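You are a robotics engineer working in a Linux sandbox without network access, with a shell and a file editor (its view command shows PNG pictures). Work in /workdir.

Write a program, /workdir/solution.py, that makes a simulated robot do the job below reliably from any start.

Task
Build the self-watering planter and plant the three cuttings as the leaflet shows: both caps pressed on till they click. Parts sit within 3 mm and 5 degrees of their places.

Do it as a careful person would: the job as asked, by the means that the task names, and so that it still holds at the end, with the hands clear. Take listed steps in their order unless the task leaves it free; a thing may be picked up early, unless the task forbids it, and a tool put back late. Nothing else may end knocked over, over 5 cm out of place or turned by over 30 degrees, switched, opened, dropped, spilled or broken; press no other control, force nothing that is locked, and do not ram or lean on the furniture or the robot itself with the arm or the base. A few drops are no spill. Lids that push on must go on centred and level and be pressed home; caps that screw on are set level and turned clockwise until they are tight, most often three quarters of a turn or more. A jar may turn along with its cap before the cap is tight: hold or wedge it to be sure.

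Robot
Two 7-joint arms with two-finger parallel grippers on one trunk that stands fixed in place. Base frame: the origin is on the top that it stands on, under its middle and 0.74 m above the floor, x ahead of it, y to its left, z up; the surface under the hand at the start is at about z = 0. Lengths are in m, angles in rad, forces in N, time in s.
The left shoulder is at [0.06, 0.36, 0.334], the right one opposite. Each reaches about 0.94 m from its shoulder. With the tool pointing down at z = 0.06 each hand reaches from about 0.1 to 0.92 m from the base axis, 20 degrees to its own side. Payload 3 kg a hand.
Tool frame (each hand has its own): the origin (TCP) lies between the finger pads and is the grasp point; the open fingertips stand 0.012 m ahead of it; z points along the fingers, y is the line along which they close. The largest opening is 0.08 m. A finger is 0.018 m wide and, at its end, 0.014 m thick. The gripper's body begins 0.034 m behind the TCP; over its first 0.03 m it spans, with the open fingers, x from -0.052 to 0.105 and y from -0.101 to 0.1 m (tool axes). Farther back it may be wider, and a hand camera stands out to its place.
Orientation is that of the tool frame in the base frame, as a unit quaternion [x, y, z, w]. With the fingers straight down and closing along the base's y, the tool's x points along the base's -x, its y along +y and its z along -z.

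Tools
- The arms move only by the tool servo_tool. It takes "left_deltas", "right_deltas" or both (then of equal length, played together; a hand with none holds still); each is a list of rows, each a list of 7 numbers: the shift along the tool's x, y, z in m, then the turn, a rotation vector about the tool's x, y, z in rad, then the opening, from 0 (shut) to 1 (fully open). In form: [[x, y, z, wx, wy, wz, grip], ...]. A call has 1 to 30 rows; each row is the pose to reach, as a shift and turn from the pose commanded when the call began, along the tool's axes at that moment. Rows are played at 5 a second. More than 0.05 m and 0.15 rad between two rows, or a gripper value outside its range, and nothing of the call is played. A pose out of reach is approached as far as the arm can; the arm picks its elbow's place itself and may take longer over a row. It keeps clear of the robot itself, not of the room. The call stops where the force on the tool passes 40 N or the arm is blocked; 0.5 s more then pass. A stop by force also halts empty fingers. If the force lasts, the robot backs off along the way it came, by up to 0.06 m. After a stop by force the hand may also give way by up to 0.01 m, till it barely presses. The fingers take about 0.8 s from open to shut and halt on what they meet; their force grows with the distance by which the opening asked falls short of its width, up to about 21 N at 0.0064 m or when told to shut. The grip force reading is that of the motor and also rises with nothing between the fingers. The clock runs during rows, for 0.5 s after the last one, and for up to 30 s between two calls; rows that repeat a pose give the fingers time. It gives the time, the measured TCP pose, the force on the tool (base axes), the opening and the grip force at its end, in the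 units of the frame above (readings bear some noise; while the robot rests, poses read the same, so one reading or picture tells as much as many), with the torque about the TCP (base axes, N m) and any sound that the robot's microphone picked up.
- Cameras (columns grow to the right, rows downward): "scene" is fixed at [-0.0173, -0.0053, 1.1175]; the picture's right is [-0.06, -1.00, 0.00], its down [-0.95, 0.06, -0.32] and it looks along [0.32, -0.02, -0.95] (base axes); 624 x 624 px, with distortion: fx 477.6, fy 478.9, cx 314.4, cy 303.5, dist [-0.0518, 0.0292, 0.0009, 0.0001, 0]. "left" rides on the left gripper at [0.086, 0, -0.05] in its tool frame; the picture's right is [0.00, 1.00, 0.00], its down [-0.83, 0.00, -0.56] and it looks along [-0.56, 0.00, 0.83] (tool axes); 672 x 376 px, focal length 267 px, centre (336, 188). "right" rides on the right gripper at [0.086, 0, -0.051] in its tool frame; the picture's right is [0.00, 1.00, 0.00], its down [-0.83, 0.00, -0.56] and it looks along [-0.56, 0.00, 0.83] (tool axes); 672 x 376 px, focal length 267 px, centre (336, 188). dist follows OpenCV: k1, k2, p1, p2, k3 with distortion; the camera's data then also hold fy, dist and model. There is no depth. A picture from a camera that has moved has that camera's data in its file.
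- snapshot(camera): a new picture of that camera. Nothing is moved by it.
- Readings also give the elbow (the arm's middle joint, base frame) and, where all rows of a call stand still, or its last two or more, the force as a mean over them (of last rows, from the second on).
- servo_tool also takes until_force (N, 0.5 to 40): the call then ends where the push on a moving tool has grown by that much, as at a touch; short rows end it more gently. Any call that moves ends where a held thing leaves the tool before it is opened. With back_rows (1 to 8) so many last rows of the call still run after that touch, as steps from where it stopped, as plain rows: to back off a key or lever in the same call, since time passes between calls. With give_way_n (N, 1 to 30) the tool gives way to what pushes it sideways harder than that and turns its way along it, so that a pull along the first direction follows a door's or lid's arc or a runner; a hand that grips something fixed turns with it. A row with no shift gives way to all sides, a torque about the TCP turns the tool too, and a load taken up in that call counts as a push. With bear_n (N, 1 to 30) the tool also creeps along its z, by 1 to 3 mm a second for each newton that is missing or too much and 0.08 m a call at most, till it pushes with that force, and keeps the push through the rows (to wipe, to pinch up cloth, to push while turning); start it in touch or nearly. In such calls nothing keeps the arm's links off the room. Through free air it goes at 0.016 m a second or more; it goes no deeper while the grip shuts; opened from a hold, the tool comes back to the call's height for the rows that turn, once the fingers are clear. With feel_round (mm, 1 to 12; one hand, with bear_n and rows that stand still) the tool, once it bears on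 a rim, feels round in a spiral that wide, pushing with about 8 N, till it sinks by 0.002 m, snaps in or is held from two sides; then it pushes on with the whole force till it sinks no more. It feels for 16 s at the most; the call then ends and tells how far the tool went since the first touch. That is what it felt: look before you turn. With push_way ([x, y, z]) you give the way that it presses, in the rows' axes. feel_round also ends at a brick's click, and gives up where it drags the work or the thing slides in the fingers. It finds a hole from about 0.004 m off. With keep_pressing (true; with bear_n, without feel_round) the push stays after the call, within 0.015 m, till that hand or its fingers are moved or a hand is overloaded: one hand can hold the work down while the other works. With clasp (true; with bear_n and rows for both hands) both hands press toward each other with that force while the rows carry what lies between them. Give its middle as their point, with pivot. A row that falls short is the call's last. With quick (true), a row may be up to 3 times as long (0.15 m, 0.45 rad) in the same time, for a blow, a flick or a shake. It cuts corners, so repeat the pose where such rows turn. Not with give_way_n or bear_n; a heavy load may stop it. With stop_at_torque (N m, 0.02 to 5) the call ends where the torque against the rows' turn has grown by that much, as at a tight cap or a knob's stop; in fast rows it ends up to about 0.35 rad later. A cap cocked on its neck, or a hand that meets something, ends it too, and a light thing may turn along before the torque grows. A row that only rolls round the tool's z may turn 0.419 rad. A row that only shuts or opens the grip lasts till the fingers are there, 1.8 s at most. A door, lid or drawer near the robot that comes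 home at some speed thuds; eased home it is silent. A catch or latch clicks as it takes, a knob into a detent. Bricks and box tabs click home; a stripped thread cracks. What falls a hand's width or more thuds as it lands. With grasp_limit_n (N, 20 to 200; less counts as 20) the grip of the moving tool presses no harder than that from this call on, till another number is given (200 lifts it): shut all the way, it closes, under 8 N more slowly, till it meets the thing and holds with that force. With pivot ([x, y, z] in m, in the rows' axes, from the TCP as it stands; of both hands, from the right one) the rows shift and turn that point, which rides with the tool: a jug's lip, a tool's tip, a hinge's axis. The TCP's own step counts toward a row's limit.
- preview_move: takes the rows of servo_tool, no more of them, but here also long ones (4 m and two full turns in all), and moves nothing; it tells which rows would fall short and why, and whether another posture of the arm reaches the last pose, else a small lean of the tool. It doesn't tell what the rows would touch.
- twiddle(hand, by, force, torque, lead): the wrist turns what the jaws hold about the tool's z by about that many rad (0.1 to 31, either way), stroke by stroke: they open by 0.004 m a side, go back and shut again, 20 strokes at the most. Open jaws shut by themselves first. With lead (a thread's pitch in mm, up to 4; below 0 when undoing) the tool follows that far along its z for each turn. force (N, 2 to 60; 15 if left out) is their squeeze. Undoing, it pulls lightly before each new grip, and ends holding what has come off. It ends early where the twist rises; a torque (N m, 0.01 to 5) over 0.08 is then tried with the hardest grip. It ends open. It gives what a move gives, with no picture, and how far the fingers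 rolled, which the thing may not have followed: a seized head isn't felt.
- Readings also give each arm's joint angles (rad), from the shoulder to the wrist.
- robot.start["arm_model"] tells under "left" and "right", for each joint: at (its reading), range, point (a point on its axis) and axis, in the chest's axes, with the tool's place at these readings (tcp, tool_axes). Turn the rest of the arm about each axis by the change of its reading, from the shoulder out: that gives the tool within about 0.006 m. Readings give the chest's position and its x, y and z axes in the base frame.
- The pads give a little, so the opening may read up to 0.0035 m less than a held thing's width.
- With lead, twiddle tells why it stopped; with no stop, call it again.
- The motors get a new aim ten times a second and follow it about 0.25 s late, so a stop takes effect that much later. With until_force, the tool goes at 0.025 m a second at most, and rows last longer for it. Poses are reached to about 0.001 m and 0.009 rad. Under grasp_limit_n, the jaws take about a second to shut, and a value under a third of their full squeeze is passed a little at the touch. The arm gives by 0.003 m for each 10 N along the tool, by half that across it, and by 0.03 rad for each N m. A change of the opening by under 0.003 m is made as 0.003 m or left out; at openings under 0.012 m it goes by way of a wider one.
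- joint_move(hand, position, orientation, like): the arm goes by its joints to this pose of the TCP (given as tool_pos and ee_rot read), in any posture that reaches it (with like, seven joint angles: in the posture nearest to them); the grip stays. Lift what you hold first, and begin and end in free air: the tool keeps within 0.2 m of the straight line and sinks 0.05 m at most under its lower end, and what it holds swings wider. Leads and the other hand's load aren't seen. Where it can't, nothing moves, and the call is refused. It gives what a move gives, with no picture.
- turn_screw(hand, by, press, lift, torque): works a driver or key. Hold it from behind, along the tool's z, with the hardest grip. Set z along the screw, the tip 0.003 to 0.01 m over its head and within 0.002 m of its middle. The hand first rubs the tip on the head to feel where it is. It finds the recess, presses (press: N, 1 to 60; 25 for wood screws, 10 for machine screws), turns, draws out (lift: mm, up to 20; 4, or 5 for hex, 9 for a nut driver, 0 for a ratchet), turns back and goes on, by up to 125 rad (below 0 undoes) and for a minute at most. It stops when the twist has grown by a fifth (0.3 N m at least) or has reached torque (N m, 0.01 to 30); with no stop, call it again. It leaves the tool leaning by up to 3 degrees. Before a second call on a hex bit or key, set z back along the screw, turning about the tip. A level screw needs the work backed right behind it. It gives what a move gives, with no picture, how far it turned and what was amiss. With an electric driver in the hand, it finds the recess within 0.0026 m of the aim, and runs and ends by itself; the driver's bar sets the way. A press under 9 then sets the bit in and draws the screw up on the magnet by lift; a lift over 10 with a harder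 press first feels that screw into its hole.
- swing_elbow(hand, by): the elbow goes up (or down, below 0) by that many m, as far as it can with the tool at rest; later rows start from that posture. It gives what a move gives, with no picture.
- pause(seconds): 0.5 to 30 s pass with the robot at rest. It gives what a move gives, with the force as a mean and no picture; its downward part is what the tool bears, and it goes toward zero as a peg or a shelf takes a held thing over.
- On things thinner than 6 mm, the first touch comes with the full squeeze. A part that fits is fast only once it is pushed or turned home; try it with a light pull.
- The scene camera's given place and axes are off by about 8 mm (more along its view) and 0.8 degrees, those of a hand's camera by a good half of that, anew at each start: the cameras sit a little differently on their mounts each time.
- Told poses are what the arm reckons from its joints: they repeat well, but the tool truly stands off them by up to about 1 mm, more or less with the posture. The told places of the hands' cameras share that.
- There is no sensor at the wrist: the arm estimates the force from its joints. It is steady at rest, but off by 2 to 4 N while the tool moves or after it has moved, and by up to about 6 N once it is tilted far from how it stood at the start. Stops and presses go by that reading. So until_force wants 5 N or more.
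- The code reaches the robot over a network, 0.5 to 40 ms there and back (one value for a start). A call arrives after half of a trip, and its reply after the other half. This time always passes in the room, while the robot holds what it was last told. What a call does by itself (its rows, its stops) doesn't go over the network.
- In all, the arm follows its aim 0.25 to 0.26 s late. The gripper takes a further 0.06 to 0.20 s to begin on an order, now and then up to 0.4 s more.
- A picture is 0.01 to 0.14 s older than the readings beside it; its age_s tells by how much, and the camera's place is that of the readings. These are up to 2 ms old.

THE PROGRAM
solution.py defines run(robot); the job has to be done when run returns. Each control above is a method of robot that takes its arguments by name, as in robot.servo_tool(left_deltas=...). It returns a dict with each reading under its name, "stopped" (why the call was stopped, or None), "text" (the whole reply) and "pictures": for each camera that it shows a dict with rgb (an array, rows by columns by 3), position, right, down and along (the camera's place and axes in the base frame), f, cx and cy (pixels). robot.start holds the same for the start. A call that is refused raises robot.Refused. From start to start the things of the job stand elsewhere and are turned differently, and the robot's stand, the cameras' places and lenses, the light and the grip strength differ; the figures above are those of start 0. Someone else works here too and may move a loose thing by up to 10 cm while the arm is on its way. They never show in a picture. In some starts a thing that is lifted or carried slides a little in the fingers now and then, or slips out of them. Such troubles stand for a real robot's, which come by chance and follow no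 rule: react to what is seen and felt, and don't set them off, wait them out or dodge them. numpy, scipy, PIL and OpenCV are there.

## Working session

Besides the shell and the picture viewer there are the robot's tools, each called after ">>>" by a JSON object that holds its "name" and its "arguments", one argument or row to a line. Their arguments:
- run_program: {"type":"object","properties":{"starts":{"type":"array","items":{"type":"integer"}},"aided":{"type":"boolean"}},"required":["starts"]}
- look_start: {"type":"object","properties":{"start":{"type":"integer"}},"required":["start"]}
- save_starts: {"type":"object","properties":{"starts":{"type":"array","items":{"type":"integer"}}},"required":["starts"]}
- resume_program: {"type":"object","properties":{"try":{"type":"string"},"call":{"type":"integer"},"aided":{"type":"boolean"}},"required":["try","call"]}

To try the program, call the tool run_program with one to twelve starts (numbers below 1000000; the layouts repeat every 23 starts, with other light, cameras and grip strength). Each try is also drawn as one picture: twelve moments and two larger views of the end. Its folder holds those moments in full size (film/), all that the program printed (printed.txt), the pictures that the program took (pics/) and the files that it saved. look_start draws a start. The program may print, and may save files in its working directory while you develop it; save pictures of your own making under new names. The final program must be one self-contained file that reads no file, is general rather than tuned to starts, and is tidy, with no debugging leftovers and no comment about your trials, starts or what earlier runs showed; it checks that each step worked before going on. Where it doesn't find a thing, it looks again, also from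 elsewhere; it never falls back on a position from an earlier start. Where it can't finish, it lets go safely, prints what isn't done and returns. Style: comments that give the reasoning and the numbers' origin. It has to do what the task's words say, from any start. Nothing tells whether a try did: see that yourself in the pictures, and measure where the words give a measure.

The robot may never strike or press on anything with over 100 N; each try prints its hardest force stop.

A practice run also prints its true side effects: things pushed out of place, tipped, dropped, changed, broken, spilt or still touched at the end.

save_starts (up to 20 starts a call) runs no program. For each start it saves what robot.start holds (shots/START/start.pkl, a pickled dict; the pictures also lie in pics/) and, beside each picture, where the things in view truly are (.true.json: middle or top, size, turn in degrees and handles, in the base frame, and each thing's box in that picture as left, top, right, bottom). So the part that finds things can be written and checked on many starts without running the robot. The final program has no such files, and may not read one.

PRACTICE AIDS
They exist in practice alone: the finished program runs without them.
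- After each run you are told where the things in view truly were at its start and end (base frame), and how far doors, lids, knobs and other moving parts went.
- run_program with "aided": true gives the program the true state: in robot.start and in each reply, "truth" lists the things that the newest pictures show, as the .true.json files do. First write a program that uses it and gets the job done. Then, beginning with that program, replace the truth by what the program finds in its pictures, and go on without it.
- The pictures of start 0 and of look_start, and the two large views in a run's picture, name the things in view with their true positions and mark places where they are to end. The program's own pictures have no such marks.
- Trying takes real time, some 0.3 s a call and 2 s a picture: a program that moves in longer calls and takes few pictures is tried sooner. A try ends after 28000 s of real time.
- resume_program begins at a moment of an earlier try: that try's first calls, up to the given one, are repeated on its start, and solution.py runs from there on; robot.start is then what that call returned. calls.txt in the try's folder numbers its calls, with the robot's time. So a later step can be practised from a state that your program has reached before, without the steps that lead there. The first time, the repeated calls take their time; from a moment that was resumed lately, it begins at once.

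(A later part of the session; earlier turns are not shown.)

>>> {"name": "run_program", "arguments": {
  "starts": [9,13,14,15,16,17,18,19,20,21,22],
  "aided": true
}}

```text
start 9: the program ran to its end; ended at 86 s after 66 calls; force stops 0; side effects: none; picture: runs/012_start9/film.png
truly, at the start (base frame, m): planter deck middle [0.267, 0.208, 0.018], turned 5.0 degrees; wick middle [0.074, -0.091, 0.018], turned -134.0 degrees; inner pot middle [0.429, 0.045, 0.02], turned 109.0 degrees; pothos cutting middle [0.449, -0.445, 0.06], turned 91.0 degrees; wick middle [0.455, -0.544, 0.018], turned 55.0 degrees; inner pot middle [0.434, -0.054, 0.02], turned -18.0 degrees; wick middle [0.101, -0.242, 0.018], turned 147.0 degrees; inner pot middle [0.38, -0.207, 0.02], turned 85.0 degrees; pothos cutting middle [0.323, -0.624, 0.06], turned -57.0 degrees; gauge float middle [0.185, -0.49, 0.058], turned -90.0 degrees; cane arch middle [0.365, -0.382, 0.092], turned -90.0 degrees; cane arch middle [0.365, -0.507, 0.092], turned -90.0 degrees; filler cap middle [0.201, 0.336, 0.01], turned 166.0 degrees; gauge cap middle [0.282, 0.336, 0.015], turned 128.0 degrees; leaflet middle [0.599, -0.188, 0.133], turned -89.0 degrees; parts board middle [0.28, -0.445, 0.015], turned -90.0 degrees
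truly, at the end (base frame, m): planter deck middle [0.267, 0.208, 0.018], turned 5.0 degrees; wick middle [0.074, -0.091, 0.018], turned -134.0 degrees; inner pot middle [0.429, 0.045, 0.02], turned 109.0 degrees; pothos cutting middle [0.449, -0.445, 0.06], turned 91.0 degrees; inner pot middle [0.434, -0.054, 0.02], turned -18.0 degrees; pothos cutting middle [0.004, -0.564, 0.06], turned 76.0 degrees; wick middle [0.101, -0.242, 0.018], turned 147.0 degrees; inner pot middle [0.38, -0.207, 0.02], turned 85.0 degrees; gauge tube middle [0.096, -0.496, 0.048], turned -154.0 degrees; gauge float middle [0.185, -0.49, 0.058], turned -90.0 degrees; cane arch middle [0.365, -0.382, 0.092], turned -90.0 degrees; filler cap middle [0.201, 0.336, 0.01], turned 166.0 degrees; gauge cap middle [0.282, 0.336, 0.015], turned 128.0 degrees; planter trough middle [0.245, -0.1, 0.03], turned -90.0 degrees; leaflet middle [0.599, -0.188, 0.133], turned -89.0 degrees; parts board middle [0.28, -0.445, 0.015], turned -90.0 degrees
0 20 19

start 13: the program ran to its end; ended at 78 s after 62 calls; force stops 0; side effects: none; picture: runs/012_start13/film.png
truly, at the start (base frame, m): planter deck middle [0.316, 0.409, 0.018], turned 7.0 degrees; wick middle [0.137, 0.114, 0.018], turned -69.0 degrees; inner pot middle [0.417, 0.272, 0.02], turned 60.0 degrees; pothos cutting middle [0.321, -0.161, 0.065], turned -20.0 degrees; wick middle [0.189, -0.076, 0.018], turned 165.0 degrees; inner pot middle [0.459, 0.142, 0.02], turned -114.0 degrees; pothos cutting middle [0.087, -0.149, 0.06], turned 136.0 degrees; wick middle [0.118, -0.246, 0.018], turned -86.0 degrees; inner pot middle [0.471, 0.007, 0.02], turned 131.0 degrees; pothos cutting middle [0.52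, -0.189, 0.06], turned 87.0 degrees; gauge tube middle [0.304, -0.416, 0.048], turned 53.0 degrees; gauge float middle [0.235, -0.29, 0.058], turned -90.0 degrees; cane arch middle [0.415, -0.182, 0.092], turned -90.0 degrees; cane arch middle [0.415, -0.307, 0.092], turned -90.0 degrees; filler cap middle [0.335, 0.572, 0.01], turned -152.0 degrees; gauge cap middle [0.075, 0.171, 0.015], turned -71.0 degrees
truly, at the end (base frame, m): planter deck middle [0.316, 0.409, 0.018], turned 7.0 degrees; wick middle [0.137, 0.114, 0.018], turned -69.0 degrees; inner pot middle [0.417, 0.272, 0.02], turned 60.0 degrees; pothos cutting middle [0.321, -0.161, 0.065], turned -20.0 degrees; wick middle [0.189, -0.076, 0.018], turned 165.0 degrees; inner pot middle [0.459, 0.142, 0.02], turned -114.0 degrees; pothos cutting middle [0.087, -0.149, 0.06], turned 136.0 degrees; wick middle [0.118, -0.246, 0.018], turned -86.0 degrees; inner pot middle [0.471, 0.007, 0.02], turned 131.0 degrees; pothos cutting middle [0.52, -0.189, 0.06], turned 87.0 degrees; gauge float middle [0.235, -0.29, 0.058], turned -90.0 degrees; cane arch middle [0.415, -0.182, 0.092], turned -90.0 degrees; filler cap middle [0.335, 0.572, 0.01], turned -152.0 degrees; gauge cap middle [0.075, 0.171, 0.015], turned -71.0 degrees; planter trough middle [0.295, 0.1, 0.03], turned -90.0 degrees; leaflet middle [0.665, 0.056, 0.133], turned -90.0 degrees
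2 20 16

start 14: the program ran to its end; ended at 82 s after 66 calls; force stops 0; side effects: none; picture: runs/012_start14/film.png
truly, at the start (base frame, m): planter deck middle [0.323, 0.431, 0.018], turned -10.0 degrees; inner pot middle [0.455, 0.263, 0.02], turned 178.0 degrees; wick middle [0.603, -0.277, 0.018], turned 158.0 degrees; inner pot middle [0.416, 0.124, 0.02], turned -166.0 degrees; pothos cutting middle [0.524, -0.218, 0.06], turned -110.0 degrees; inner pot middle [0.466, 0.031, 0.02], turned -51.0 degrees; pothos cutting middle [0.416, -0.064, 0.06], turned -179.0 degrees; gauge tube middle [0.425, -0.385, 0.048], turned 71.0 degrees; gauge float middle [0.241, -0.277, 0.058], turned -90.0 degrees; cane arch middle [0.421, -0.169, 0.092], turned -90.0 degrees; cane arch middle [0.421, -0.294, 0.092], turned -90.0 degrees; filler cap middle [0.284, 0.63, 0.01], turned -115.0 degrees; gauge cap middle [0.193, 0.591, 0.015], turned -20.0 degrees; leaflet middle [0.647, 0.073, 0.133], turned -90.0 degrees; parts board middle [0.336, -0.232, 0.015], turned -90.0 degrees; planter trough middle [0.295, 0.1, 0.03], turned -90.0 degrees
truly, at the end (base frame, m): planter deck middle [0.323, 0.431, 0.018], turned -10.0 degrees; wick middle [0.022, -0.166, 0.018], turned -90.0 degrees; inner pot middle [0.455, 0.263, 0.02], turned 178.0 degrees; pothos cutting middle [0.075, -0.152, 0.06], turned -73.0 degrees; inner pot middle [0.416, 0.124, 0.02], turned -166.0 degrees; pothos cutting middle [0.524, -0.218, 0.06], turned -110.0 degrees; wick middle [0.106, -0.03, 0.018], turned 138.0 degrees; inner pot middle [0.466, 0.031, 0.02], turned -51.0 degrees; pothos cutting middle [0.416, -0.064, 0.06], turned -179.0 degrees; gauge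 tube middle [0.425, -0.385, 0.048], turned 71.0 degrees; gauge float middle [0.241, -0.277, 0.058], turned -90.0 degrees; cane arch middle [0.421, -0.169, 0.092], turned -90.0 degrees; cane arch middle [0.421, -0.294, 0.092], turned -90.0 degrees; filler cap middle [0.284, 0.63, 0.01], turned -115.0 degrees; gauge cap middle [0.193, 0.591, 0.015], turned -20.0 degrees; planter trough middle [0.295, 0.1, 0.03], turned -90.0 degrees
0 20 19

start 15: the program ran to its end; ended at 85 s after 66 calls; force stops 0; side effects: none; picture: runs/012_start15/film.png
truly, at the start (base frame, m): planter deck middle [0.483, 0.095, 0.018], turned -172.0 degrees; inner pot middle [0.453, -0.043, 0.02], turned 106.0 degrees; pothos cutting middle [0.23, -0.74, 0.06], turned -142.0 degrees; wick middle [0.441, -0.369, 0.018], turned 106.0 degrees; inner pot middle [0.242, 0.039, 0.02], turned 30.0 degrees; pothos cutting middle [0.122, -0.644, 0.06], turned 59.0 degrees; wick middle [0.172, -0.424, 0.018], turned 84.0 degrees; inner pot middle [0.472, -0.299, 0.02], turned 166.0 degrees; pothos cutting middle [0.501, -0.728, 0.06], turned 10.0 degrees; gauge tube middle [0.129, -0.508, 0.048], turned 40.0 degrees; gauge float middle [0.256, -0.586, 0.058], turned -86.0 degrees; cane arch middle [0.429, -0.467, 0.092], turned -86.0 degrees; cane arch middle [0.437, -0.591, 0.092], turned -86.0 degrees; filler cap middle [0.244, 0.326, 0.01], turned 179.0 degrees; gauge cap middle [0.134, 0.124, 0.015], turned 111.0 degrees; parts board middle [0.348, -0.535, 0.015], turned -86.0 degrees
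truly, at the end (base frame, m): planter deck middle [0.483, 0.095, 0.018], turned -172.0 degrees; wick middle [0.198, -0.238, 0.018], turned 33.0 degrees; inner pot middle [0.453, -0.043, 0.02], turned 106.0 degrees; pothos cutting middle [0.23, -0.74, 0.06], turned -142.0 degrees; wick middle [0.441, -0.369, 0.018], turned 106.0 degrees; inner pot middle [0.242, 0.039, 0.02], turned 30.0 degrees; pothos cutting middle [0.122, -0.644, 0.06], turned 59.0 degrees; wick middle [0.172, -0.424, 0.018], turned 84.0 degrees; inner pot middle [0.472, -0.299, 0.02], turned 166.0 degrees; pothos cutting middle [0.501, -0.728, 0.06], turned 10.0 degrees; gauge tube middle [0.129, -0.508, 0.048], turned 40.0 degrees; gauge float middle [0.256, -0.586, 0.058], turned -86.0 degrees; cane arch middle [0.429, -0.467, 0.092], turned -86.0 degrees; cane arch middle [0.437, -0.591, 0.092], turned -86.0 degrees; filler cap middle [0.244, 0.326, 0.01], turned 179.0 degrees; gauge cap middle [0.134, 0.124, 0.015], turned 111.0 degrees
2 20 17

start 16: the program ran to its end; ended at 78 s after 62 calls; force stops 0; side effects: none; picture: runs/012_start16/film.png
truly, at the start (base frame, m): planter deck middle [0.417, 0.424, 0.018], turned -178.0 degrees; wick middle [0.134, 0.103, 0.018], turned 107.0 degrees; inner pot middle [0.423, 0.244, 0.02], turned 128.0 degrees; pothos cutting middle [0.507, -0.367, 0.06], turned -110.0 degrees; wick middle [0.388, -0.403, 0.018], turned 123.0 degrees; inner pot middle [0.503, -0.112, 0.02], turned 158.0 degrees; pothos cutting middle [0.566, -0.237, 0.06], turned 99.0 degrees; wick middle [0.168, 0.078, 0.018], turned -36.0 degrees; inner pot middle [0.49, 0.06, 0.02], turned 135.0 degrees; pothos cutting middle [0.338, -0.461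, 0.06], turned 163.0 degrees; gauge tube middle [0.151, -0.231, 0.048], turned -94.0 degrees; gauge float middle [0.225, -0.275, 0.058], turned -90.0 degrees; cane arch middle [0.406, -0.169, 0.092], turned -90.0 degrees; cane arch middle [0.405, -0.294, 0.092], turned -90.0 degrees; filler cap middle [0.203, 0.406, 0.01], turned 5.0 degrees; gauge cap middle [0.152, 0.239, 0.015], turned 122.0 degrees
truly, at the end (base frame, m): planter deck middle [0.417, 0.424, 0.018], turned -178.0 degrees; wick middle [0.134, 0.103, 0.018], turned 107.0 degrees; inner pot middle [0.423, 0.244, 0.02], turned 128.0 degrees; wick middle [0.388, -0.403, 0.018], turned 123.0 degrees; inner pot middle [0.503, -0.112, 0.02], turned 158.0 degrees; pothos cutting middle [0.566, -0.237, 0.06], turned 99.0 degrees; wick middle [0.168, 0.078, 0.018], turned -36.0 degrees; inner pot middle [0.49, 0.06, 0.02], turned 135.0 degrees; pothos cutting middle [0.338, -0.461, 0.06], turned 163.0 degrees; gauge tube middle [0.151, -0.231, 0.048], turned -94.0 degrees; gauge float middle [0.225, -0.275, 0.058], turned -90.0 degrees; cane arch middle [0.406, -0.169, 0.092], turned -90.0 degrees; cane arch middle [0.405, -0.294, 0.092], turned -90.0 degrees; filler cap middle [0.203, 0.406, 0.01], turned 5.0 degrees; gauge cap middle [0.152, 0.239, 0.015], turned 122.0 degrees; planter trough middle [0.295, 0.1, 0.03], turned -90.0 degrees
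2 20 16

start 17: the program ran to its end; ended at 84 s after 66 calls; force stops 0; side effects: none; picture: runs/012_start17/film.png
truly, at the start (base frame, m): planter deck middle [0.478, 0.175, 0.018], turned 4.0 degrees; wick middle [0.495, -0.199, 0.018], turned -27.0 degrees; inner pot middle [0.138, 0.0, 0.02], turned -128.0 degrees; pothos cutting middle [0.537, -0.5, 0.06], turned 146.0 degrees; wick middle [0.528, -0.172, 0.018], turned 89.0 degrees; inner pot middle [0.42, -0.162, 0.02], turned -7.0 degrees; pothos cutting middle [0.327, -0.635, 0.06], turned 171.0 degrees; inner pot middle [0.11, -0.16, 0.02], turned -131.0 degrees; pothos cutting middle [0.485, -0.327, 0.06], turned 29.0 degrees; gauge float middle [0.235, -0.49, 0.058], turned -90.0 degrees; cane arch middle [0.415, -0.382, 0.092], turned -90.0 degrees; cane arch middle [0.415, -0.507, 0.092], turned -90.0 degrees; filler cap middle [0.409, 0.291, 0.01], turned 36.0 degrees; gauge cap middle [0.136, 0.168, 0.015], turned 60.0 degrees; leaflet middle [0.661, -0.176, 0.133], turned -89.0 degrees; parts board middle [0.33, -0.445, 0.015], turned -90.0 degrees
truly, at the end (base frame, m): planter deck middle [0.478, 0.175, 0.018], turned 4.0 degrees; wick middle [0.495, -0.199, 0.018], turned -27.0 degrees; inner pot middle [0.138, 0.0, 0.02], turned -128.0 degrees; inner pot middle [0.42, -0.162, 0.02], turned -7.0 degrees; wick middle [0.053, -0.482, 0.018], turned -168.0 degrees; inner pot middle [0.11, -0.16, 0.02], turned -131.0 degrees; pothos cutting middle [0.485, -0.327, 0.06], turned 29.0 degrees; gauge tube middle [0.106, -0.488, 0.048], turned 141.0 degrees; gauge float middle [0.235, -0.49, 0.058], turned -90.0 degrees; cane arch middle [0.415, -0.382, 0.092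], turned -90.0 degrees; cane arch middle [0.415, -0.507, 0.092], turned -90.0 degrees; filler cap middle [0.409, 0.291, 0.01], turned 36.0 degrees; gauge cap middle [0.136, 0.168, 0.015], turned 60.0 degrees; planter trough middle [0.295, -0.1, 0.03], turned -90.0 degrees; leaflet middle [0.661, -0.176, 0.133], turned -89.0 degrees; parts board middle [0.33, -0.445, 0.015], turned -90.0 degrees
0 20 19

start 18: the program ran to its end; ended at 93 s after 74 calls; force stops 0; side effects: none; picture: runs/012_start18/film.png
truly, at the start (base frame, m): planter deck middle [0.493, 0.285, 0.018], turned 177.0 degrees; wick middle [0.534, -0.333, 0.018], turned 56.0 degrees; inner pot middle [0.404, 0.132, 0.02], turned 87.0 degrees; pothos cutting middle [0.114, -0.144, 0.06], turned -138.0 degrees; wick middle [0.154, -0.504, 0.018], turned -170.0 degrees; inner pot middle [0.455, 0.029, 0.02], turned 50.0 degrees; pothos cutting middle [0.321, -0.346, 0.065], turned -5.0 degrees; wick middle [0.19, -0.259, 0.018], turned 75.0 degrees; inner pot middle [0.443, -0.088, 0.02], turned 55.0 degrees; pothos cutting middle [0.534, -0.405, 0.06], turned 139.0 degrees; gauge tube middle [0.33, -0.52, 0.048], turned -32.0 degrees; gauge float middle [0.235, -0.39, 0.058], turned -90.0 degrees; cane arch middle [0.415, -0.282, 0.092], turned -90.0 degrees; cane arch middle [0.415, -0.407, 0.092], turned -90.0 degrees; filler cap middle [0.16, 0.434, 0.01], turned 169.0 degrees; gauge cap middle [0.337, 0.401, 0.015], turned -161.0 degrees
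truly, at the end (base frame, m): planter deck middle [0.493, 0.285, 0.018], turned 177.0 degrees; inner pot middle [0.404, 0.132, 0.02], turned 87.0 degrees; pothos cutting middle [0.114, -0.144, 0.06], turned -138.0 degrees; inner pot middle [0.455, 0.029, 0.02], turned 50.0 degrees; pothos cutting middle [0.321, -0.346, 0.065], turned -5.0 degrees; wick middle [0.19, -0.259, 0.018], turned 75.0 degrees; inner pot middle [0.443, -0.088, 0.02], turned 55.0 degrees; gauge float middle [0.235, -0.39, 0.058], turned -90.0 degrees; cane arch middle [0.415, -0.282, 0.092], turned -90.0 degrees; filler cap middle [0.16, 0.434, 0.01], turned 169.0 degrees; gauge cap middle [0.337, 0.401, 0.015], turned -161.0 degrees; planter trough middle [0.295, 0.0, 0.03], turned -90.0 degrees; leaflet middle [0.653, -0.071, 0.133], turned -87.0 degrees; parts board middle [0.33, -0.345, 0.015], turned -90.0 degrees
2 22 16

start 19: the program ran to its end; ended at 91 s after 74 calls; force stops 0; side effects: none; picture: runs/012_start19/film.png
truly, at the start (base frame, m): planter deck middle [0.523, 0.326, 0.018], turned -179.0 degrees; wick middle [0.384, -0.504, 0.018], turned 26.0 degrees; inner pot middle [0.169, 0.073, 0.02], turned -121.0 degrees; pothos cutting middle [0.467, -0.055, 0.06], turned -6.0 degrees; wick middle [0.186, -0.468, 0.018], turned 157.0 degrees; inner pot middle [0.429, -0.134, 0.02], turned 47.0 degrees; pothos cutting middle [0.499, -0.354, 0.06], turned -105.0 degrees; wick middle [0.189, -0.009, 0.018], turned -52.0 degrees; inner pot middle [0.441, 0.123, 0.02], turned -118.0 degrees; pothos cutting middle [0.159, -0.224, 0.06], turned -31.0 degrees; gauge tube middle [0.116, -0.486, 0.048], turned 122.0 degrees; gauge float middle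 [0.24, -0.382, 0.058], turned -91.0 degrees; cane arch middle [0.421, -0.277, 0.092], turned -91.0 degrees; cane arch middle [0.42, -0.402, 0.092], turned -91.0 degrees; filler cap middle [0.068, 0.142, 0.01], turned -124.0 degrees; gauge cap middle [0.265, 0.42, 0.015], turned 165.0 degrees
truly, at the end (base frame, m): planter deck middle [0.523, 0.326, 0.018], turned -179.0 degrees; inner pot middle [0.169, 0.073, 0.02], turned -121.0 degrees; pothos cutting middle [0.467, -0.055, 0.06], turned -6.0 degrees; wick middle [0.186, -0.468, 0.018], turned 157.0 degrees; inner pot middle [0.429, -0.134, 0.02], turned 47.0 degrees; pothos cutting middle [0.499, -0.354, 0.06], turned -105.0 degrees; wick middle [0.189, -0.009, 0.018], turned -52.0 degrees; inner pot middle [0.441, 0.123, 0.02], turned -118.0 degrees; pothos cutting middle [0.159, -0.224, 0.06], turned -31.0 degrees; gauge tube middle [0.116, -0.486, 0.048], turned 122.0 degrees; gauge float middle [0.24, -0.382, 0.058], turned -91.0 degrees; cane arch middle [0.421, -0.277, 0.092], turned -91.0 degrees; cane arch middle [0.42, -0.402, 0.092], turned -91.0 degrees; filler cap middle [0.068, 0.142, 0.01], turned -124.0 degrees; gauge cap middle [0.265, 0.42, 0.015], turned 165.0 degrees; planter trough middle [0.295, 0.0, 0.03], turned -90.0 degrees
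2 22 16

start 20: the program ran to its end; ended at 83 s after 66 calls; force stops 0; side effects: none; picture: runs/012_start20/film.png
truly, at the start (base frame, m): planter deck middle [0.343, 0.468, 0.018], turned 2.0 degrees; wick middle [0.127, 0.135, 0.018], turned 107.0 degrees; inner pot middle [0.416, 0.275, 0.02], turned 0.0 degrees; pothos cutting middle [0.499, 0.094, 0.06], turned 101.0 degrees; wick middle [0.161, -0.021, 0.018], turned -29.0 degrees; inner pot middle [0.132, 0.206, 0.02], turned 81.0 degrees; pothos cutting middle [0.526, -0.135, 0.06], turned 114.0 degrees; wick middle [0.145, 0.055, 0.018], turned 56.0 degrees; inner pot middle [0.413, 0.118, 0.02], turned 57.0 degrees; pothos cutting middle [0.3, -0.341, 0.06], turned 29.0 degrees; gauge tube middle [0.056, -0.159, 0.048], turned 121.0 degrees; gauge float middle [0.235, -0.19, 0.058], turned -90.0 degrees; cane arch middle [0.415, -0.083, 0.092], turned -90.0 degrees; cane arch middle [0.415, -0.208, 0.092], turned -90.0 degrees; filler cap middle [0.328, 0.582, 0.01], turned 28.0 degrees; gauge cap middle [0.21, 0.59, 0.015], turned -133.0 degrees
truly, at the end (base frame, m): planter deck middle [0.343, 0.468, 0.018], turned 2.0 degrees; wick middle [0.127, 0.135, 0.018], turned 107.0 degrees; inner pot middle [0.416, 0.275, 0.02], turned 0.0 degrees; pothos cutting middle [0.499, 0.094, 0.06], turned 101.0 degrees; wick middle [0.161, -0.021, 0.018], turned -29.0 degrees; inner pot middle [0.132, 0.206, 0.02], turned 81.0 degrees; wick middle [0.145, 0.055, 0.018], turned 56.0 degrees; inner pot middle [0.413, 0.118, 0.02], turned 57.0 degrees; gauge tube middle [0.056, -0.159, 0.048], turned 121.0 degrees; gauge float middle [0.235, -0.19, 0.058], turned -90.0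 degrees; cane arch middle [0.415, -0.083, 0.092], turned -90.0 degrees; cane arch middle [0.415, -0.208, 0.092], turned -90.0 degrees; filler cap middle [0.328, 0.582, 0.01], turned 28.0 degrees; gauge cap middle [0.21, 0.59, 0.015], turned -133.0 degrees; planter trough middle [0.295, 0.2, 0.03], turned -90.0 degrees; leaflet middle [0.649, 0.172, 0.133], turned -87.0 degrees
2 20 17

start 21: the program ran to its end; ended at 82 s after 64 calls; force stops 0; side effects: none; picture: runs/012_start21/film.png
truly, at the start (base frame, m): planter deck middle [0.398, 0.198, 0.018], turned 2.0 degrees; wick middle [0.507, -0.342, 0.018], turned 92.0 degrees; inner pot middle [0.486, 0.045, 0.02], turned 18.0 degrees; pothos cutting middle [0.126, -0.068, 0.06], turned 63.0 degrees; wick middle [0.122, -0.162, 0.018], turned 164.0 degrees; inner pot middle [0.436, -0.063, 0.02], turned -170.0 degrees; pothos cutting middle [0.393, -0.234, 0.06], turned -88.0 degrees; inner pot middle [0.467, -0.235, 0.02], turned -91.0 degrees; pothos cutting middle [0.213, -0.552, 0.06], turned 99.0 degrees; gauge tube middle [0.092, -0.21, 0.048], turned -108.0 degrees; gauge float middle [0.249, -0.487, 0.058], turned -87.0 degrees; cane arch middle [0.423, -0.37, 0.092], turned -87.0 degrees; cane arch middle [0.43, -0.495, 0.092], turned -87.0 degrees; filler cap middle [0.113, 0.196, 0.01], turned 134.0 degrees; gauge cap middle [0.28, 0.391, 0.015], turned 112.0 degrees; leaflet middle [0.638, -0.119, 0.133], turned -90.0 degrees
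truly, at the end (base frame, m): planter deck middle [0.398, 0.198, 0.018], turned 2.0 degrees; wick middle [0.507, -0.342, 0.018], turned 92.0 degrees; inner pot middle [0.486, 0.045, 0.02], turned 18.0 degrees; pothos cutting middle [0.126, -0.068, 0.06], turned 63.0 degrees; wick middle [0.122, -0.162, 0.018], turned 164.0 degrees; inner pot middle [0.436, -0.063, 0.02], turned -170.0 degrees; pothos cutting middle [0.393, -0.234, 0.06], turned -88.0 degrees; inner pot middle [0.467, -0.235, 0.02], turned -91.0 degrees; pothos cutting middle [0.213, -0.552, 0.06], turned 99.0 degrees; gauge tube middle [0.092, -0.21, 0.048], turned -108.0 degrees; gauge float middle [0.249, -0.487, 0.058], turned -87.0 degrees; cane arch middle [0.423, -0.37, 0.092], turned -87.0 degrees; filler cap middle [0.113, 0.196, 0.01], turned 134.0 degrees; gauge cap middle [0.28, 0.391, 0.015], turned 112.0 degrees; planter trough middle [0.295, -0.1, 0.03], turned -90.0 degrees; leaflet middle [0.638, -0.119, 0.133], turned -90.0 degrees
0 20 18

start 22: the program ran to its end; ended at 82 s after 66 calls; force stops 0; side effects: none; picture: runs/012_start22/film.png
truly, at the start (base frame, m): planter deck middle [0.368, 0.509, 0.018], turned -1.0 degrees; wick middle [0.412, 0.086, 0.018], turned -64.0 degrees; inner pot middle [0.46, 0.357, 0.02], turned 175.0 degrees; pothos cutting middle [0.594, -0.087, 0.06], turned -25.0 degrees; wick middle [0.331, -0.011, 0.006], turned 10.0 degrees; inner pot middle [0.447, 0.269, 0.02], turned -39.0 degrees; pothos cutting middle [0.198, -0.271, 0.06], turned -78.0 degrees; wick middle [0.33, -0.07, 0.023], turned 140.0 degrees; inner pot middle [0.464, 0.172, 0.02], turned 59.0 degrees; pothos cutting middle [0.147, -0.007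, 0.06], turned 125.0 degrees; gauge tube middle [0.069, -0.111, 0.048], turned -108.0 degrees; gauge float middle [0.237, -0.21, 0.058], turned -90.0 degrees; cane arch middle [0.417, -0.103, 0.092], turned -90.0 degrees; cane arch middle [0.417, -0.228, 0.092], turned -90.0 degrees; filler cap middle [0.377, 0.681, 0.01], turned 25.0 degrees; gauge cap middle [0.318, 0.724, 0.015], turned 105.0 degrees
truly, at the end (base frame, m): planter deck middle [0.368, 0.509, 0.018], turned -1.0 degrees; wick middle [0.412, 0.086, 0.018], turned -64.0 degrees; inner pot middle [0.46, 0.357, 0.02], turned 175.0 degrees; wick middle [0.331, -0.011, 0.006], turned 10.0 degrees; inner pot middle [0.447, 0.269, 0.02], turned -39.0 degrees; pothos cutting middle [0.198, -0.271, 0.06], turned -78.0 degrees; wick middle [0.33, -0.07, 0.023], turned 140.0 degrees; inner pot middle [0.464, 0.172, 0.02], turned 59.0 degrees; pothos cutting middle [0.147, -0.007, 0.06], turned 125.0 degrees; gauge tube middle [0.069, -0.111, 0.048], turned -108.0 degrees; gauge float middle [0.237, -0.21, 0.058], turned -90.0 degrees; cane arch middle [0.417, -0.103, 0.092], turned -90.0 degrees; filler cap middle [0.377, 0.681, 0.01], turned 25.0 degrees; gauge cap middle [0.318, 0.724, 0.015], turned 105.0 degrees; planter trough middle [0.295, 0.2, 0.03], turned -90.0 degrees; leaflet middle [0.618, 0.197, 0.133], turned -90.0 degrees
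2 20 18
```

```bash
cd /workdir; ls -la; wc -l src/*.py dev/*.py
```

```text
total 108
drwxr-xr-x  8 agent agent  4096 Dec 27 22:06 .
drwxr-xr-x 22 root  root   4096 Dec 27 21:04 ..
-rwxr-xr-x  1 agent agent   335 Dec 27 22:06 build
drwxr-xr-x  2 agent agent  4096 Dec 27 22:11 dev
drwxr-xr-x  2 agent agent  4096 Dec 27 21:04 pics
-rwxr-xr-x  1 agent agent    66 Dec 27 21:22 py
drwxr-xr-x 33 agent agent  4096 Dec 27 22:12 runs
drwxr-xr-x 30 agent agent  4096 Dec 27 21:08 shots
-rw-r--r--  1 agent agent 58095 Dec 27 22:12 solution.py
drwxr-xr-x  2 agent agent  4096 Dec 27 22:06 src
drwxr-xr-x  3 agent agent  4096 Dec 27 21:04 start0
-rw-r--r--  1 agent agent   782 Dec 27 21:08 tab.py
   88 src/a_head.py
  179 src/b_shapes.py
  203 src/c_arm.py
  347 src/d_plan.py
  181 src/e_view.py
   52 src/g_crew.py
   47 dev/base.py
   20 dev/e1.py
   31 dev/e2.py
   33 dev/e3.py
   36 dev/e4.py
   43 dev/e5.py
   39 dev/hooks.py
   32 dev/kin.py
    3 dev/load.py
   25 dev/m1.py
   29 dev/m2.py
   17 dev/m3.py
   25 dev/m4.py
   15 dev/m5.py
   36 dev/m6.py
    9 dev/mont.py
   44 dev/offline.py
   18 dev/oldviews.py
   18 dev/r_survey.py
   21 dev/rv.py
   16 dev/t1.py
   23 dev/t2.py
    6 dev/truth.py
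   54 dev/vis0.py
   19 dev/why.py
 1709 total
```

```bash
cd /workdir; cat src/a_head.py src/b_shapes.py
```

```text
"""Builds the self-watering planter of the leaflet with two arms and their hand cameras.

The hands first photograph the whole table, calibrate their cameras on the trough and find
every part. Then the parts go in one by one, in the leaflet's order. Each is measured again from
close by, gripped, measured in the fingers, fed into its place with a force stop, and looked at
once it is released. A part that lies on its side, or that cannot be taken the way it has to go
in, is first stood on a free spot of the table.

Lengths are in m and angles in rad, except where a number is multiplied by MM or DEG. A pose is a
4 x 4 matrix. The parts' measures were taken from pictures of the parts.
"""
import cv2
import numpy as np
from scipy.ndimage import gaussian_filter1d
from scipy.optimize import least_squares
from scipy.spatial import ConvexHull, cKDTree
from scipy.spatial.transform import Rotation

MM = 0.001
DEG = np.pi / 180
UP = np.array([0.0, 0.0, 1.0])


class Trouble(Exception):
    """A step did not go as planned. The caller looks again and tries anew."""


# ----------------------------------------------------------------------------- poses

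def pose_of(position=(0, 0, 0), rotation=None):
    pose = np.eye(4)
    pose[:3, 3] = position
    if rotation is not None:
        pose[:3, :3] = rotation
    return pose


def turn(x=0.0, y=0.0, z=0.0):
    """The pose that turns by this rotation vector."""
    return pose_of(rotation=cv2.Rodrigues(np.array([x, y, z], float))[0])


def moved(pose, by):
    """The pose (or poses) shifted along the base axes."""
    pose = pose.copy()
    pose[..., :3, 3] += by
    return pose


def placed(pose, points):
    return np.asarray(points) @ pose[:3, :3].T + pose[:3, 3]


def inverse(pose):
    return np.linalg.inv(pose)


def rotation_vector(rotation):
    return Rotation.from_matrix(rotation).as_rotvec()


def unit(vector):
    vector = np.asarray(vector, float)
    return vector / np.maximum(np.linalg.norm(vector, axis=-1, keepdims=True), 1e-12)


def yaw_of(pose):
    return np.arctan2(pose[1, 0], pose[0, 0])


def tilt_of(pose):
    return np.arccos(np.clip(pose[2, 2], -1, 1))


def wrapped(angle):
    return (angle + np.pi) % (2 * np.pi) - np.pi


def between(a, b, share):
    """The pose that lies this share of the way from a to b."""
    twist = rotation_vector(a[:3, :3].T @ b[:3, :3])
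    return moved(a @ turn(*(twist * share)), (b[:3, 3] - a[:3, 3]) * share)


def tool_pose(position, yaw=0.0, pitch=0.0):
    """Fingers down, the camera toward -x; then pitched about the line along which the fingers
    close (above 0 the camera rises over the TCP), and turned about the vertical."""
    return pose_of(position) @ turn(z=yaw) @ turn(y=pitch + np.pi)


# ----------------------------------------------------------------------------- the things' shapes

def ring(radius, middle, count=40):
    angles = np.arange(count) * 2 * np.pi / count
    return np.c_[radius * np.cos(angles), radius * np.sin(angles), np.zeros(count)] + middle


class Piece:
    """A convex piece of a thing, given by its corners in mm."""

    def __init__(self, corners, colour=None):
        self.corners = np.asarray(corners, float) * MM
        self.colour = colour
        hull = ConvexHull(self.corners)
        self.faces = np.unique(hull.equations.round(5), axis=0)
        # Points over the surface, about 6 mm apart, for keeping clear of it.
        skin = []
        for triangle in self.corners[hull.simplices]:
            count = int(np.linalg.norm(triangle - triangle[[1, 2, 0]], axis=1).max() / 0.005) + 1
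            i, j = np.triu_indices(count + 1)
            skin.append(np.c_[i, j - i, count - j] / count @ triangle)
        skin = np.vstack([self.corners, *skin])
        self.skin = skin[np.unique((skin / 0.006).round(), axis=0, return_index=True)[1]]

    def span(self, start, ends):
        """Where the lines from start (0) through ends (1) enter and leave the piece. A line
        that misses it leaves before it enters."""
        heights = self.faces[:, :3] @ start + self.faces[:, 3]
        rates = (ends - start) @ self.faces[:, :3].T
        meets = -heights / np.where(np.abs(rates) < 1e-12, 1e-12, rates)
        return (np.where(rates < 0, meets, -np.inf).max(1),
                np.where(rates >= 0, meets, np.inf).min(1))


def lathed(*profile, at=(0, 0), colour=None):
    """A round piece from its (height, radius) pairs."""
    return Piece(np.vstack([ring(radius, [*at, height]) for height, radius in profile]), colour)


def block(xs, ys, zs):
    return Piece([[x, y, z] for x in xs for y in ys for z in zs])


def rod(start, end, radius):
    way = unit(np.subtract(end, start))
    across = np.array([[way[2], 0, -way[0]], [0, 1, 0], way])     # rods lie in the x-z plane
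    section = ring(radius, [0, 0, 0], 20) @ across
    return Piece(np.vstack([section + start, section + end]))


def leaf(stalk, tip):
    """A heart-shaped leaf, 30 mm wide near its stalk."""
    stalk, tip = np.array(stalk, float), np.array(tip, float)
    aside = 15 * unit(np.cross(UP, tip - stalk))
    blade = [stalk + share * (tip - stalk) + side * width * aside + rise * UP
             for share, width, rise in ((0.08, 0.8, 0), (0.3, 1, 2), (0.65, 0.65, 1))
             for side in (-1, 1)]
    return Piece([stalk, tip, *blade], "leaf")


def circle_mark(middle, radius, brighter):
    """A sharp round edge on a level face: its points, outward directions, and on which side it
    is brighter (1 inside, -1 outside, 0 unknown)."""
    count = int(np.clip(3 * radius, 20, 48))
    return ring(radius, middle, count) * MM, ring(1, [0, 0, 0], count), np.full(count, brighter)


def line_mark(start, end, outward, count):
    return np.linspace(start, end, count) * MM, np.tile(outward, (count, 1)), np.ones(count)


class Grip:
    """A place to hold a thing by: a point (mm) on a rod of this width and direction. The fingers
    close across the rod."""

    def __init__(self, point, width, along=UP):
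        self.point, self.width, self.along = np.array(point) * MM, width * MM, np.array(along)


class Shape:
    """A kind of thing. Its frame has z up and its origin under its middle as it stands.

    grips lists the best first. turns counts the ways that it may be turned about z in its place;
    0 for any way. A thing that is not outlined is measured by its marks alone.
    """

    def __init__(self, name, colour, pieces, marks=(), grips=(), turns=0, outlined=True):
        self.name, self.colour, self.pieces = name, colour, pieces
        self.marks = [np.concatenate(column) for column in zip(*marks)]
        self.grips, self.turns = grips, turns
        self.body = [piece for piece in pieces if piece.colour != "leaf"]
        self.outlined = self.body if outlined else []
        self.corners = np.vstack([piece.corners for piece in self.body])
        self.skin = np.vstack([piece.skin for piece in pieces])
        self.height = self.corners[:, 2].max()
        self.radius = np.linalg.norm(self.corners[:, :2], axis=1).max()
        self.middle = np.array([0, 0, self.height / 2])
        self.extent = np.linalg.norm(self.skin - self.middle, axis=1).max()


class Thing:
    def __init__(self, shape, pose):
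        self.shape, self.pose = shape, pose
        self.held = False
        self.fitted = False     # sits in its place in the planter

    @property
    def middle(self):
        return placed(self.pose, self.shape.middle)


# Places in the frame of the trough or the deck (mm): x runs toward the end with the gauge.
POT_PLACES = [(-115, -8), (-25, -8), (65, -8)]
GAUGE_PLACE = (140, -28)
FILLER_PLACE = (140, 28)
ARCH_PLACES = [(-105, 46), (35, 46)]
ARCH_SOCKETS = [(x + leg, y) for x, y in ARCH_PLACES for leg in (-45, 45)]

TROUGH_BOTTOM = 5
TROUGH = Shape("trough", "grey", [
    block((-180, 180), (-62.5, -57), (0, 60)), block((-180, 180), (57, 62.5), (0, 60)),
    block((-180, -174.5), (-57, 57), (0, 60)), block((174.5, 180), (-57, 57), (0, 60)),
    *[lathed((0, 11), (20, 11), at=place) for place in POT_PLACES]], marks=[
    *[circle_mark((*place, 20), 11.2, 1) for place in POT_PLACES],
    *[circle_mark((*place, 20), 6.4, -1) for place in POT_PLACES],
    circle_mark((*GAUGE_PLACE, 18), 17.2, 1), circle_mark((*GAUGE_PLACE, 18), 11.6, -1)], outlined=False)

DECK_TOP = 12       # over the lower edge of the lip that drops into the trough
DECK = Shape("deck", "white", [
    block((-180, 180), (-62.5, 62.5), (8, DECK_TOP)), block((-173, 173), (-56, 56), (0, 8)),
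    block((16, 24), (-33, 17), (DECK_TOP, 36)),
    lathed((DECK_TOP, 10.5), (25, 10.5), at=FILLER_PLACE),
    *[lathed((DECK_TOP, 8), (32, 8), at=place) for place in ARCH_SOCKETS]], marks=[
    *[line_mark((-176, side * 62.5, DECK_TOP), (176, side * 62.5, DECK_TOP), (0, side, 0), 60)
      for side in (-1, 1)],
    *[line_mark((side * 180, -59, DECK_TOP), (side * 180, 59, DECK_TOP), (side, 0, 0), 24)
      for side in (-1, 1)],
    *[circle_mark((*place, DECK_TOP), 24, -1) for place in POT_PLACES],
    circle_mark((*GAUGE_PLACE, DECK_TOP), 11.5, -1), circle_mark((*FILLER_PLACE, 25), 6.5, -1),
    *[circle_mark((*place, 32), 4.3, -1) for place in ARCH_SOCKETS]],
    grips=[Grip((20, -8, 28), 8, along=(0, 1, 0))], turns=1, outlined=False)

WICK = Shape("wick", "cream", [lathed((0, 5), (1, 6), (35, 6), (36, 5))],
             grips=[Grip((0, 0, 32), 12), Grip((0, 0, 27), 12)])
FILLER_CAP = Shape("filler cap", "blue", [lathed((0, 16), (18, 16), (19.4, 15.4), (20, 14))],
                   grips=[Grip((0, 0, 17), 32), Grip((0, 0, 11), 32)])
POT = Shape("pot", "clay", [lathed((0, 20), (26, 23.5)), lathed((26, 28), (40, 28))],
            marks=[circle_mark((0, 0, 40), 24.5, -1)],
            grips=[Grip((0, 0, 42), 56), Grip((0, 0, 33), 56)])
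# The tube is held just under its collar, where the pads lie on it over their whole height.
TUBE = Shape("gauge tube", "green", [lathed((0, 10), (1, 11), (95, 11)), lathed((82, 14), (86, 14))],
             marks=[circle_mark((0, 0, 95), 8, -1)],
             grips=[Grip((0, 0, 74), 22), Grip((0, 0, 92), 28)])
FLOAT = Shape("gauge float", "red", [
    lathed((0, 5), (2, 7), (30, 7), (35, 2.6)), lathed((35, 2.6), (83, 2.6)),
    lathed((83, 2.6), (87, 6), (102, 6), (105, 4))], grips=[Grip((0, 0, 106), 12)])
GAUGE_CAP = Shape("gauge cap", "clear", [lathed((0, 15), (34, 15), (36, 14.5), (37.5, 13), (38, 11))],
                  grips=[Grip((0, 0, 25), 30)])
ARCH_LINE = [(-45, 0, 0), *[(-45 * np.cos(a), 0, 126 + 45 * np.sin(a))
                            for a in np.linspace(0, np.pi, 11)], (45, 0, 0)]
ARCH = Shape("cane arch", "cane", [rod(a, b, 4) for a, b in zip(ARCH_LINE, ARCH_LINE[1:])], grips=[
    Grip((0, 0, 173), 8, along=(1, 0, 0)), Grip((45, 0, 110), 8), Grip((-45, 0, 110), 8)], turns=2)
CUTTING = Shape("cutting", "brown", [
    lathed((0, 15), (2, 16), (34, 19)), lathed((34, 5.8), (119, 5.8), (120, 5)),
    leaf((5, 1, 55), (36, 4, 72)), leaf((-6, -2, 67), (-35, -12, 90))],
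    grips=[Grip((0, 0, 112), 12)], turns=1)

# The board has recesses, 15 mm deep, for wicks, float, tube and cuttings, and four sockets.
BOARD_TOP = 20
RECESSES = [(-90, -95, 6.5), (-45, -95, 6.5), (0, -95, 6.5), (45, -95, 7.5), (95, -95, 11.5),
            (-85, -10, 17.7), (0, -10, 17.7), (85, -10, 17.7)]
BOARD = Shape("parts board", "wood", [
    block((-125, 125), (-115, 115), (0, BOARD_TOP)),
    *[lathed((BOARD_TOP, 7.5), (30, 7.5), at=(x, 85)) for x in (-107.5, -17.5, 17.5, 107.5)]],
    marks=[circle_mark((x, y, BOARD_TOP), radius, -1) for x, y, radius in RECESSES])
LEAFLET = Shape("leaflet", "white", [Piece([[x, y, z] for x in (-210, 210) for y, z in (
    (-96, 0), (96, 0), (54, 265), (60, 262))])])
```

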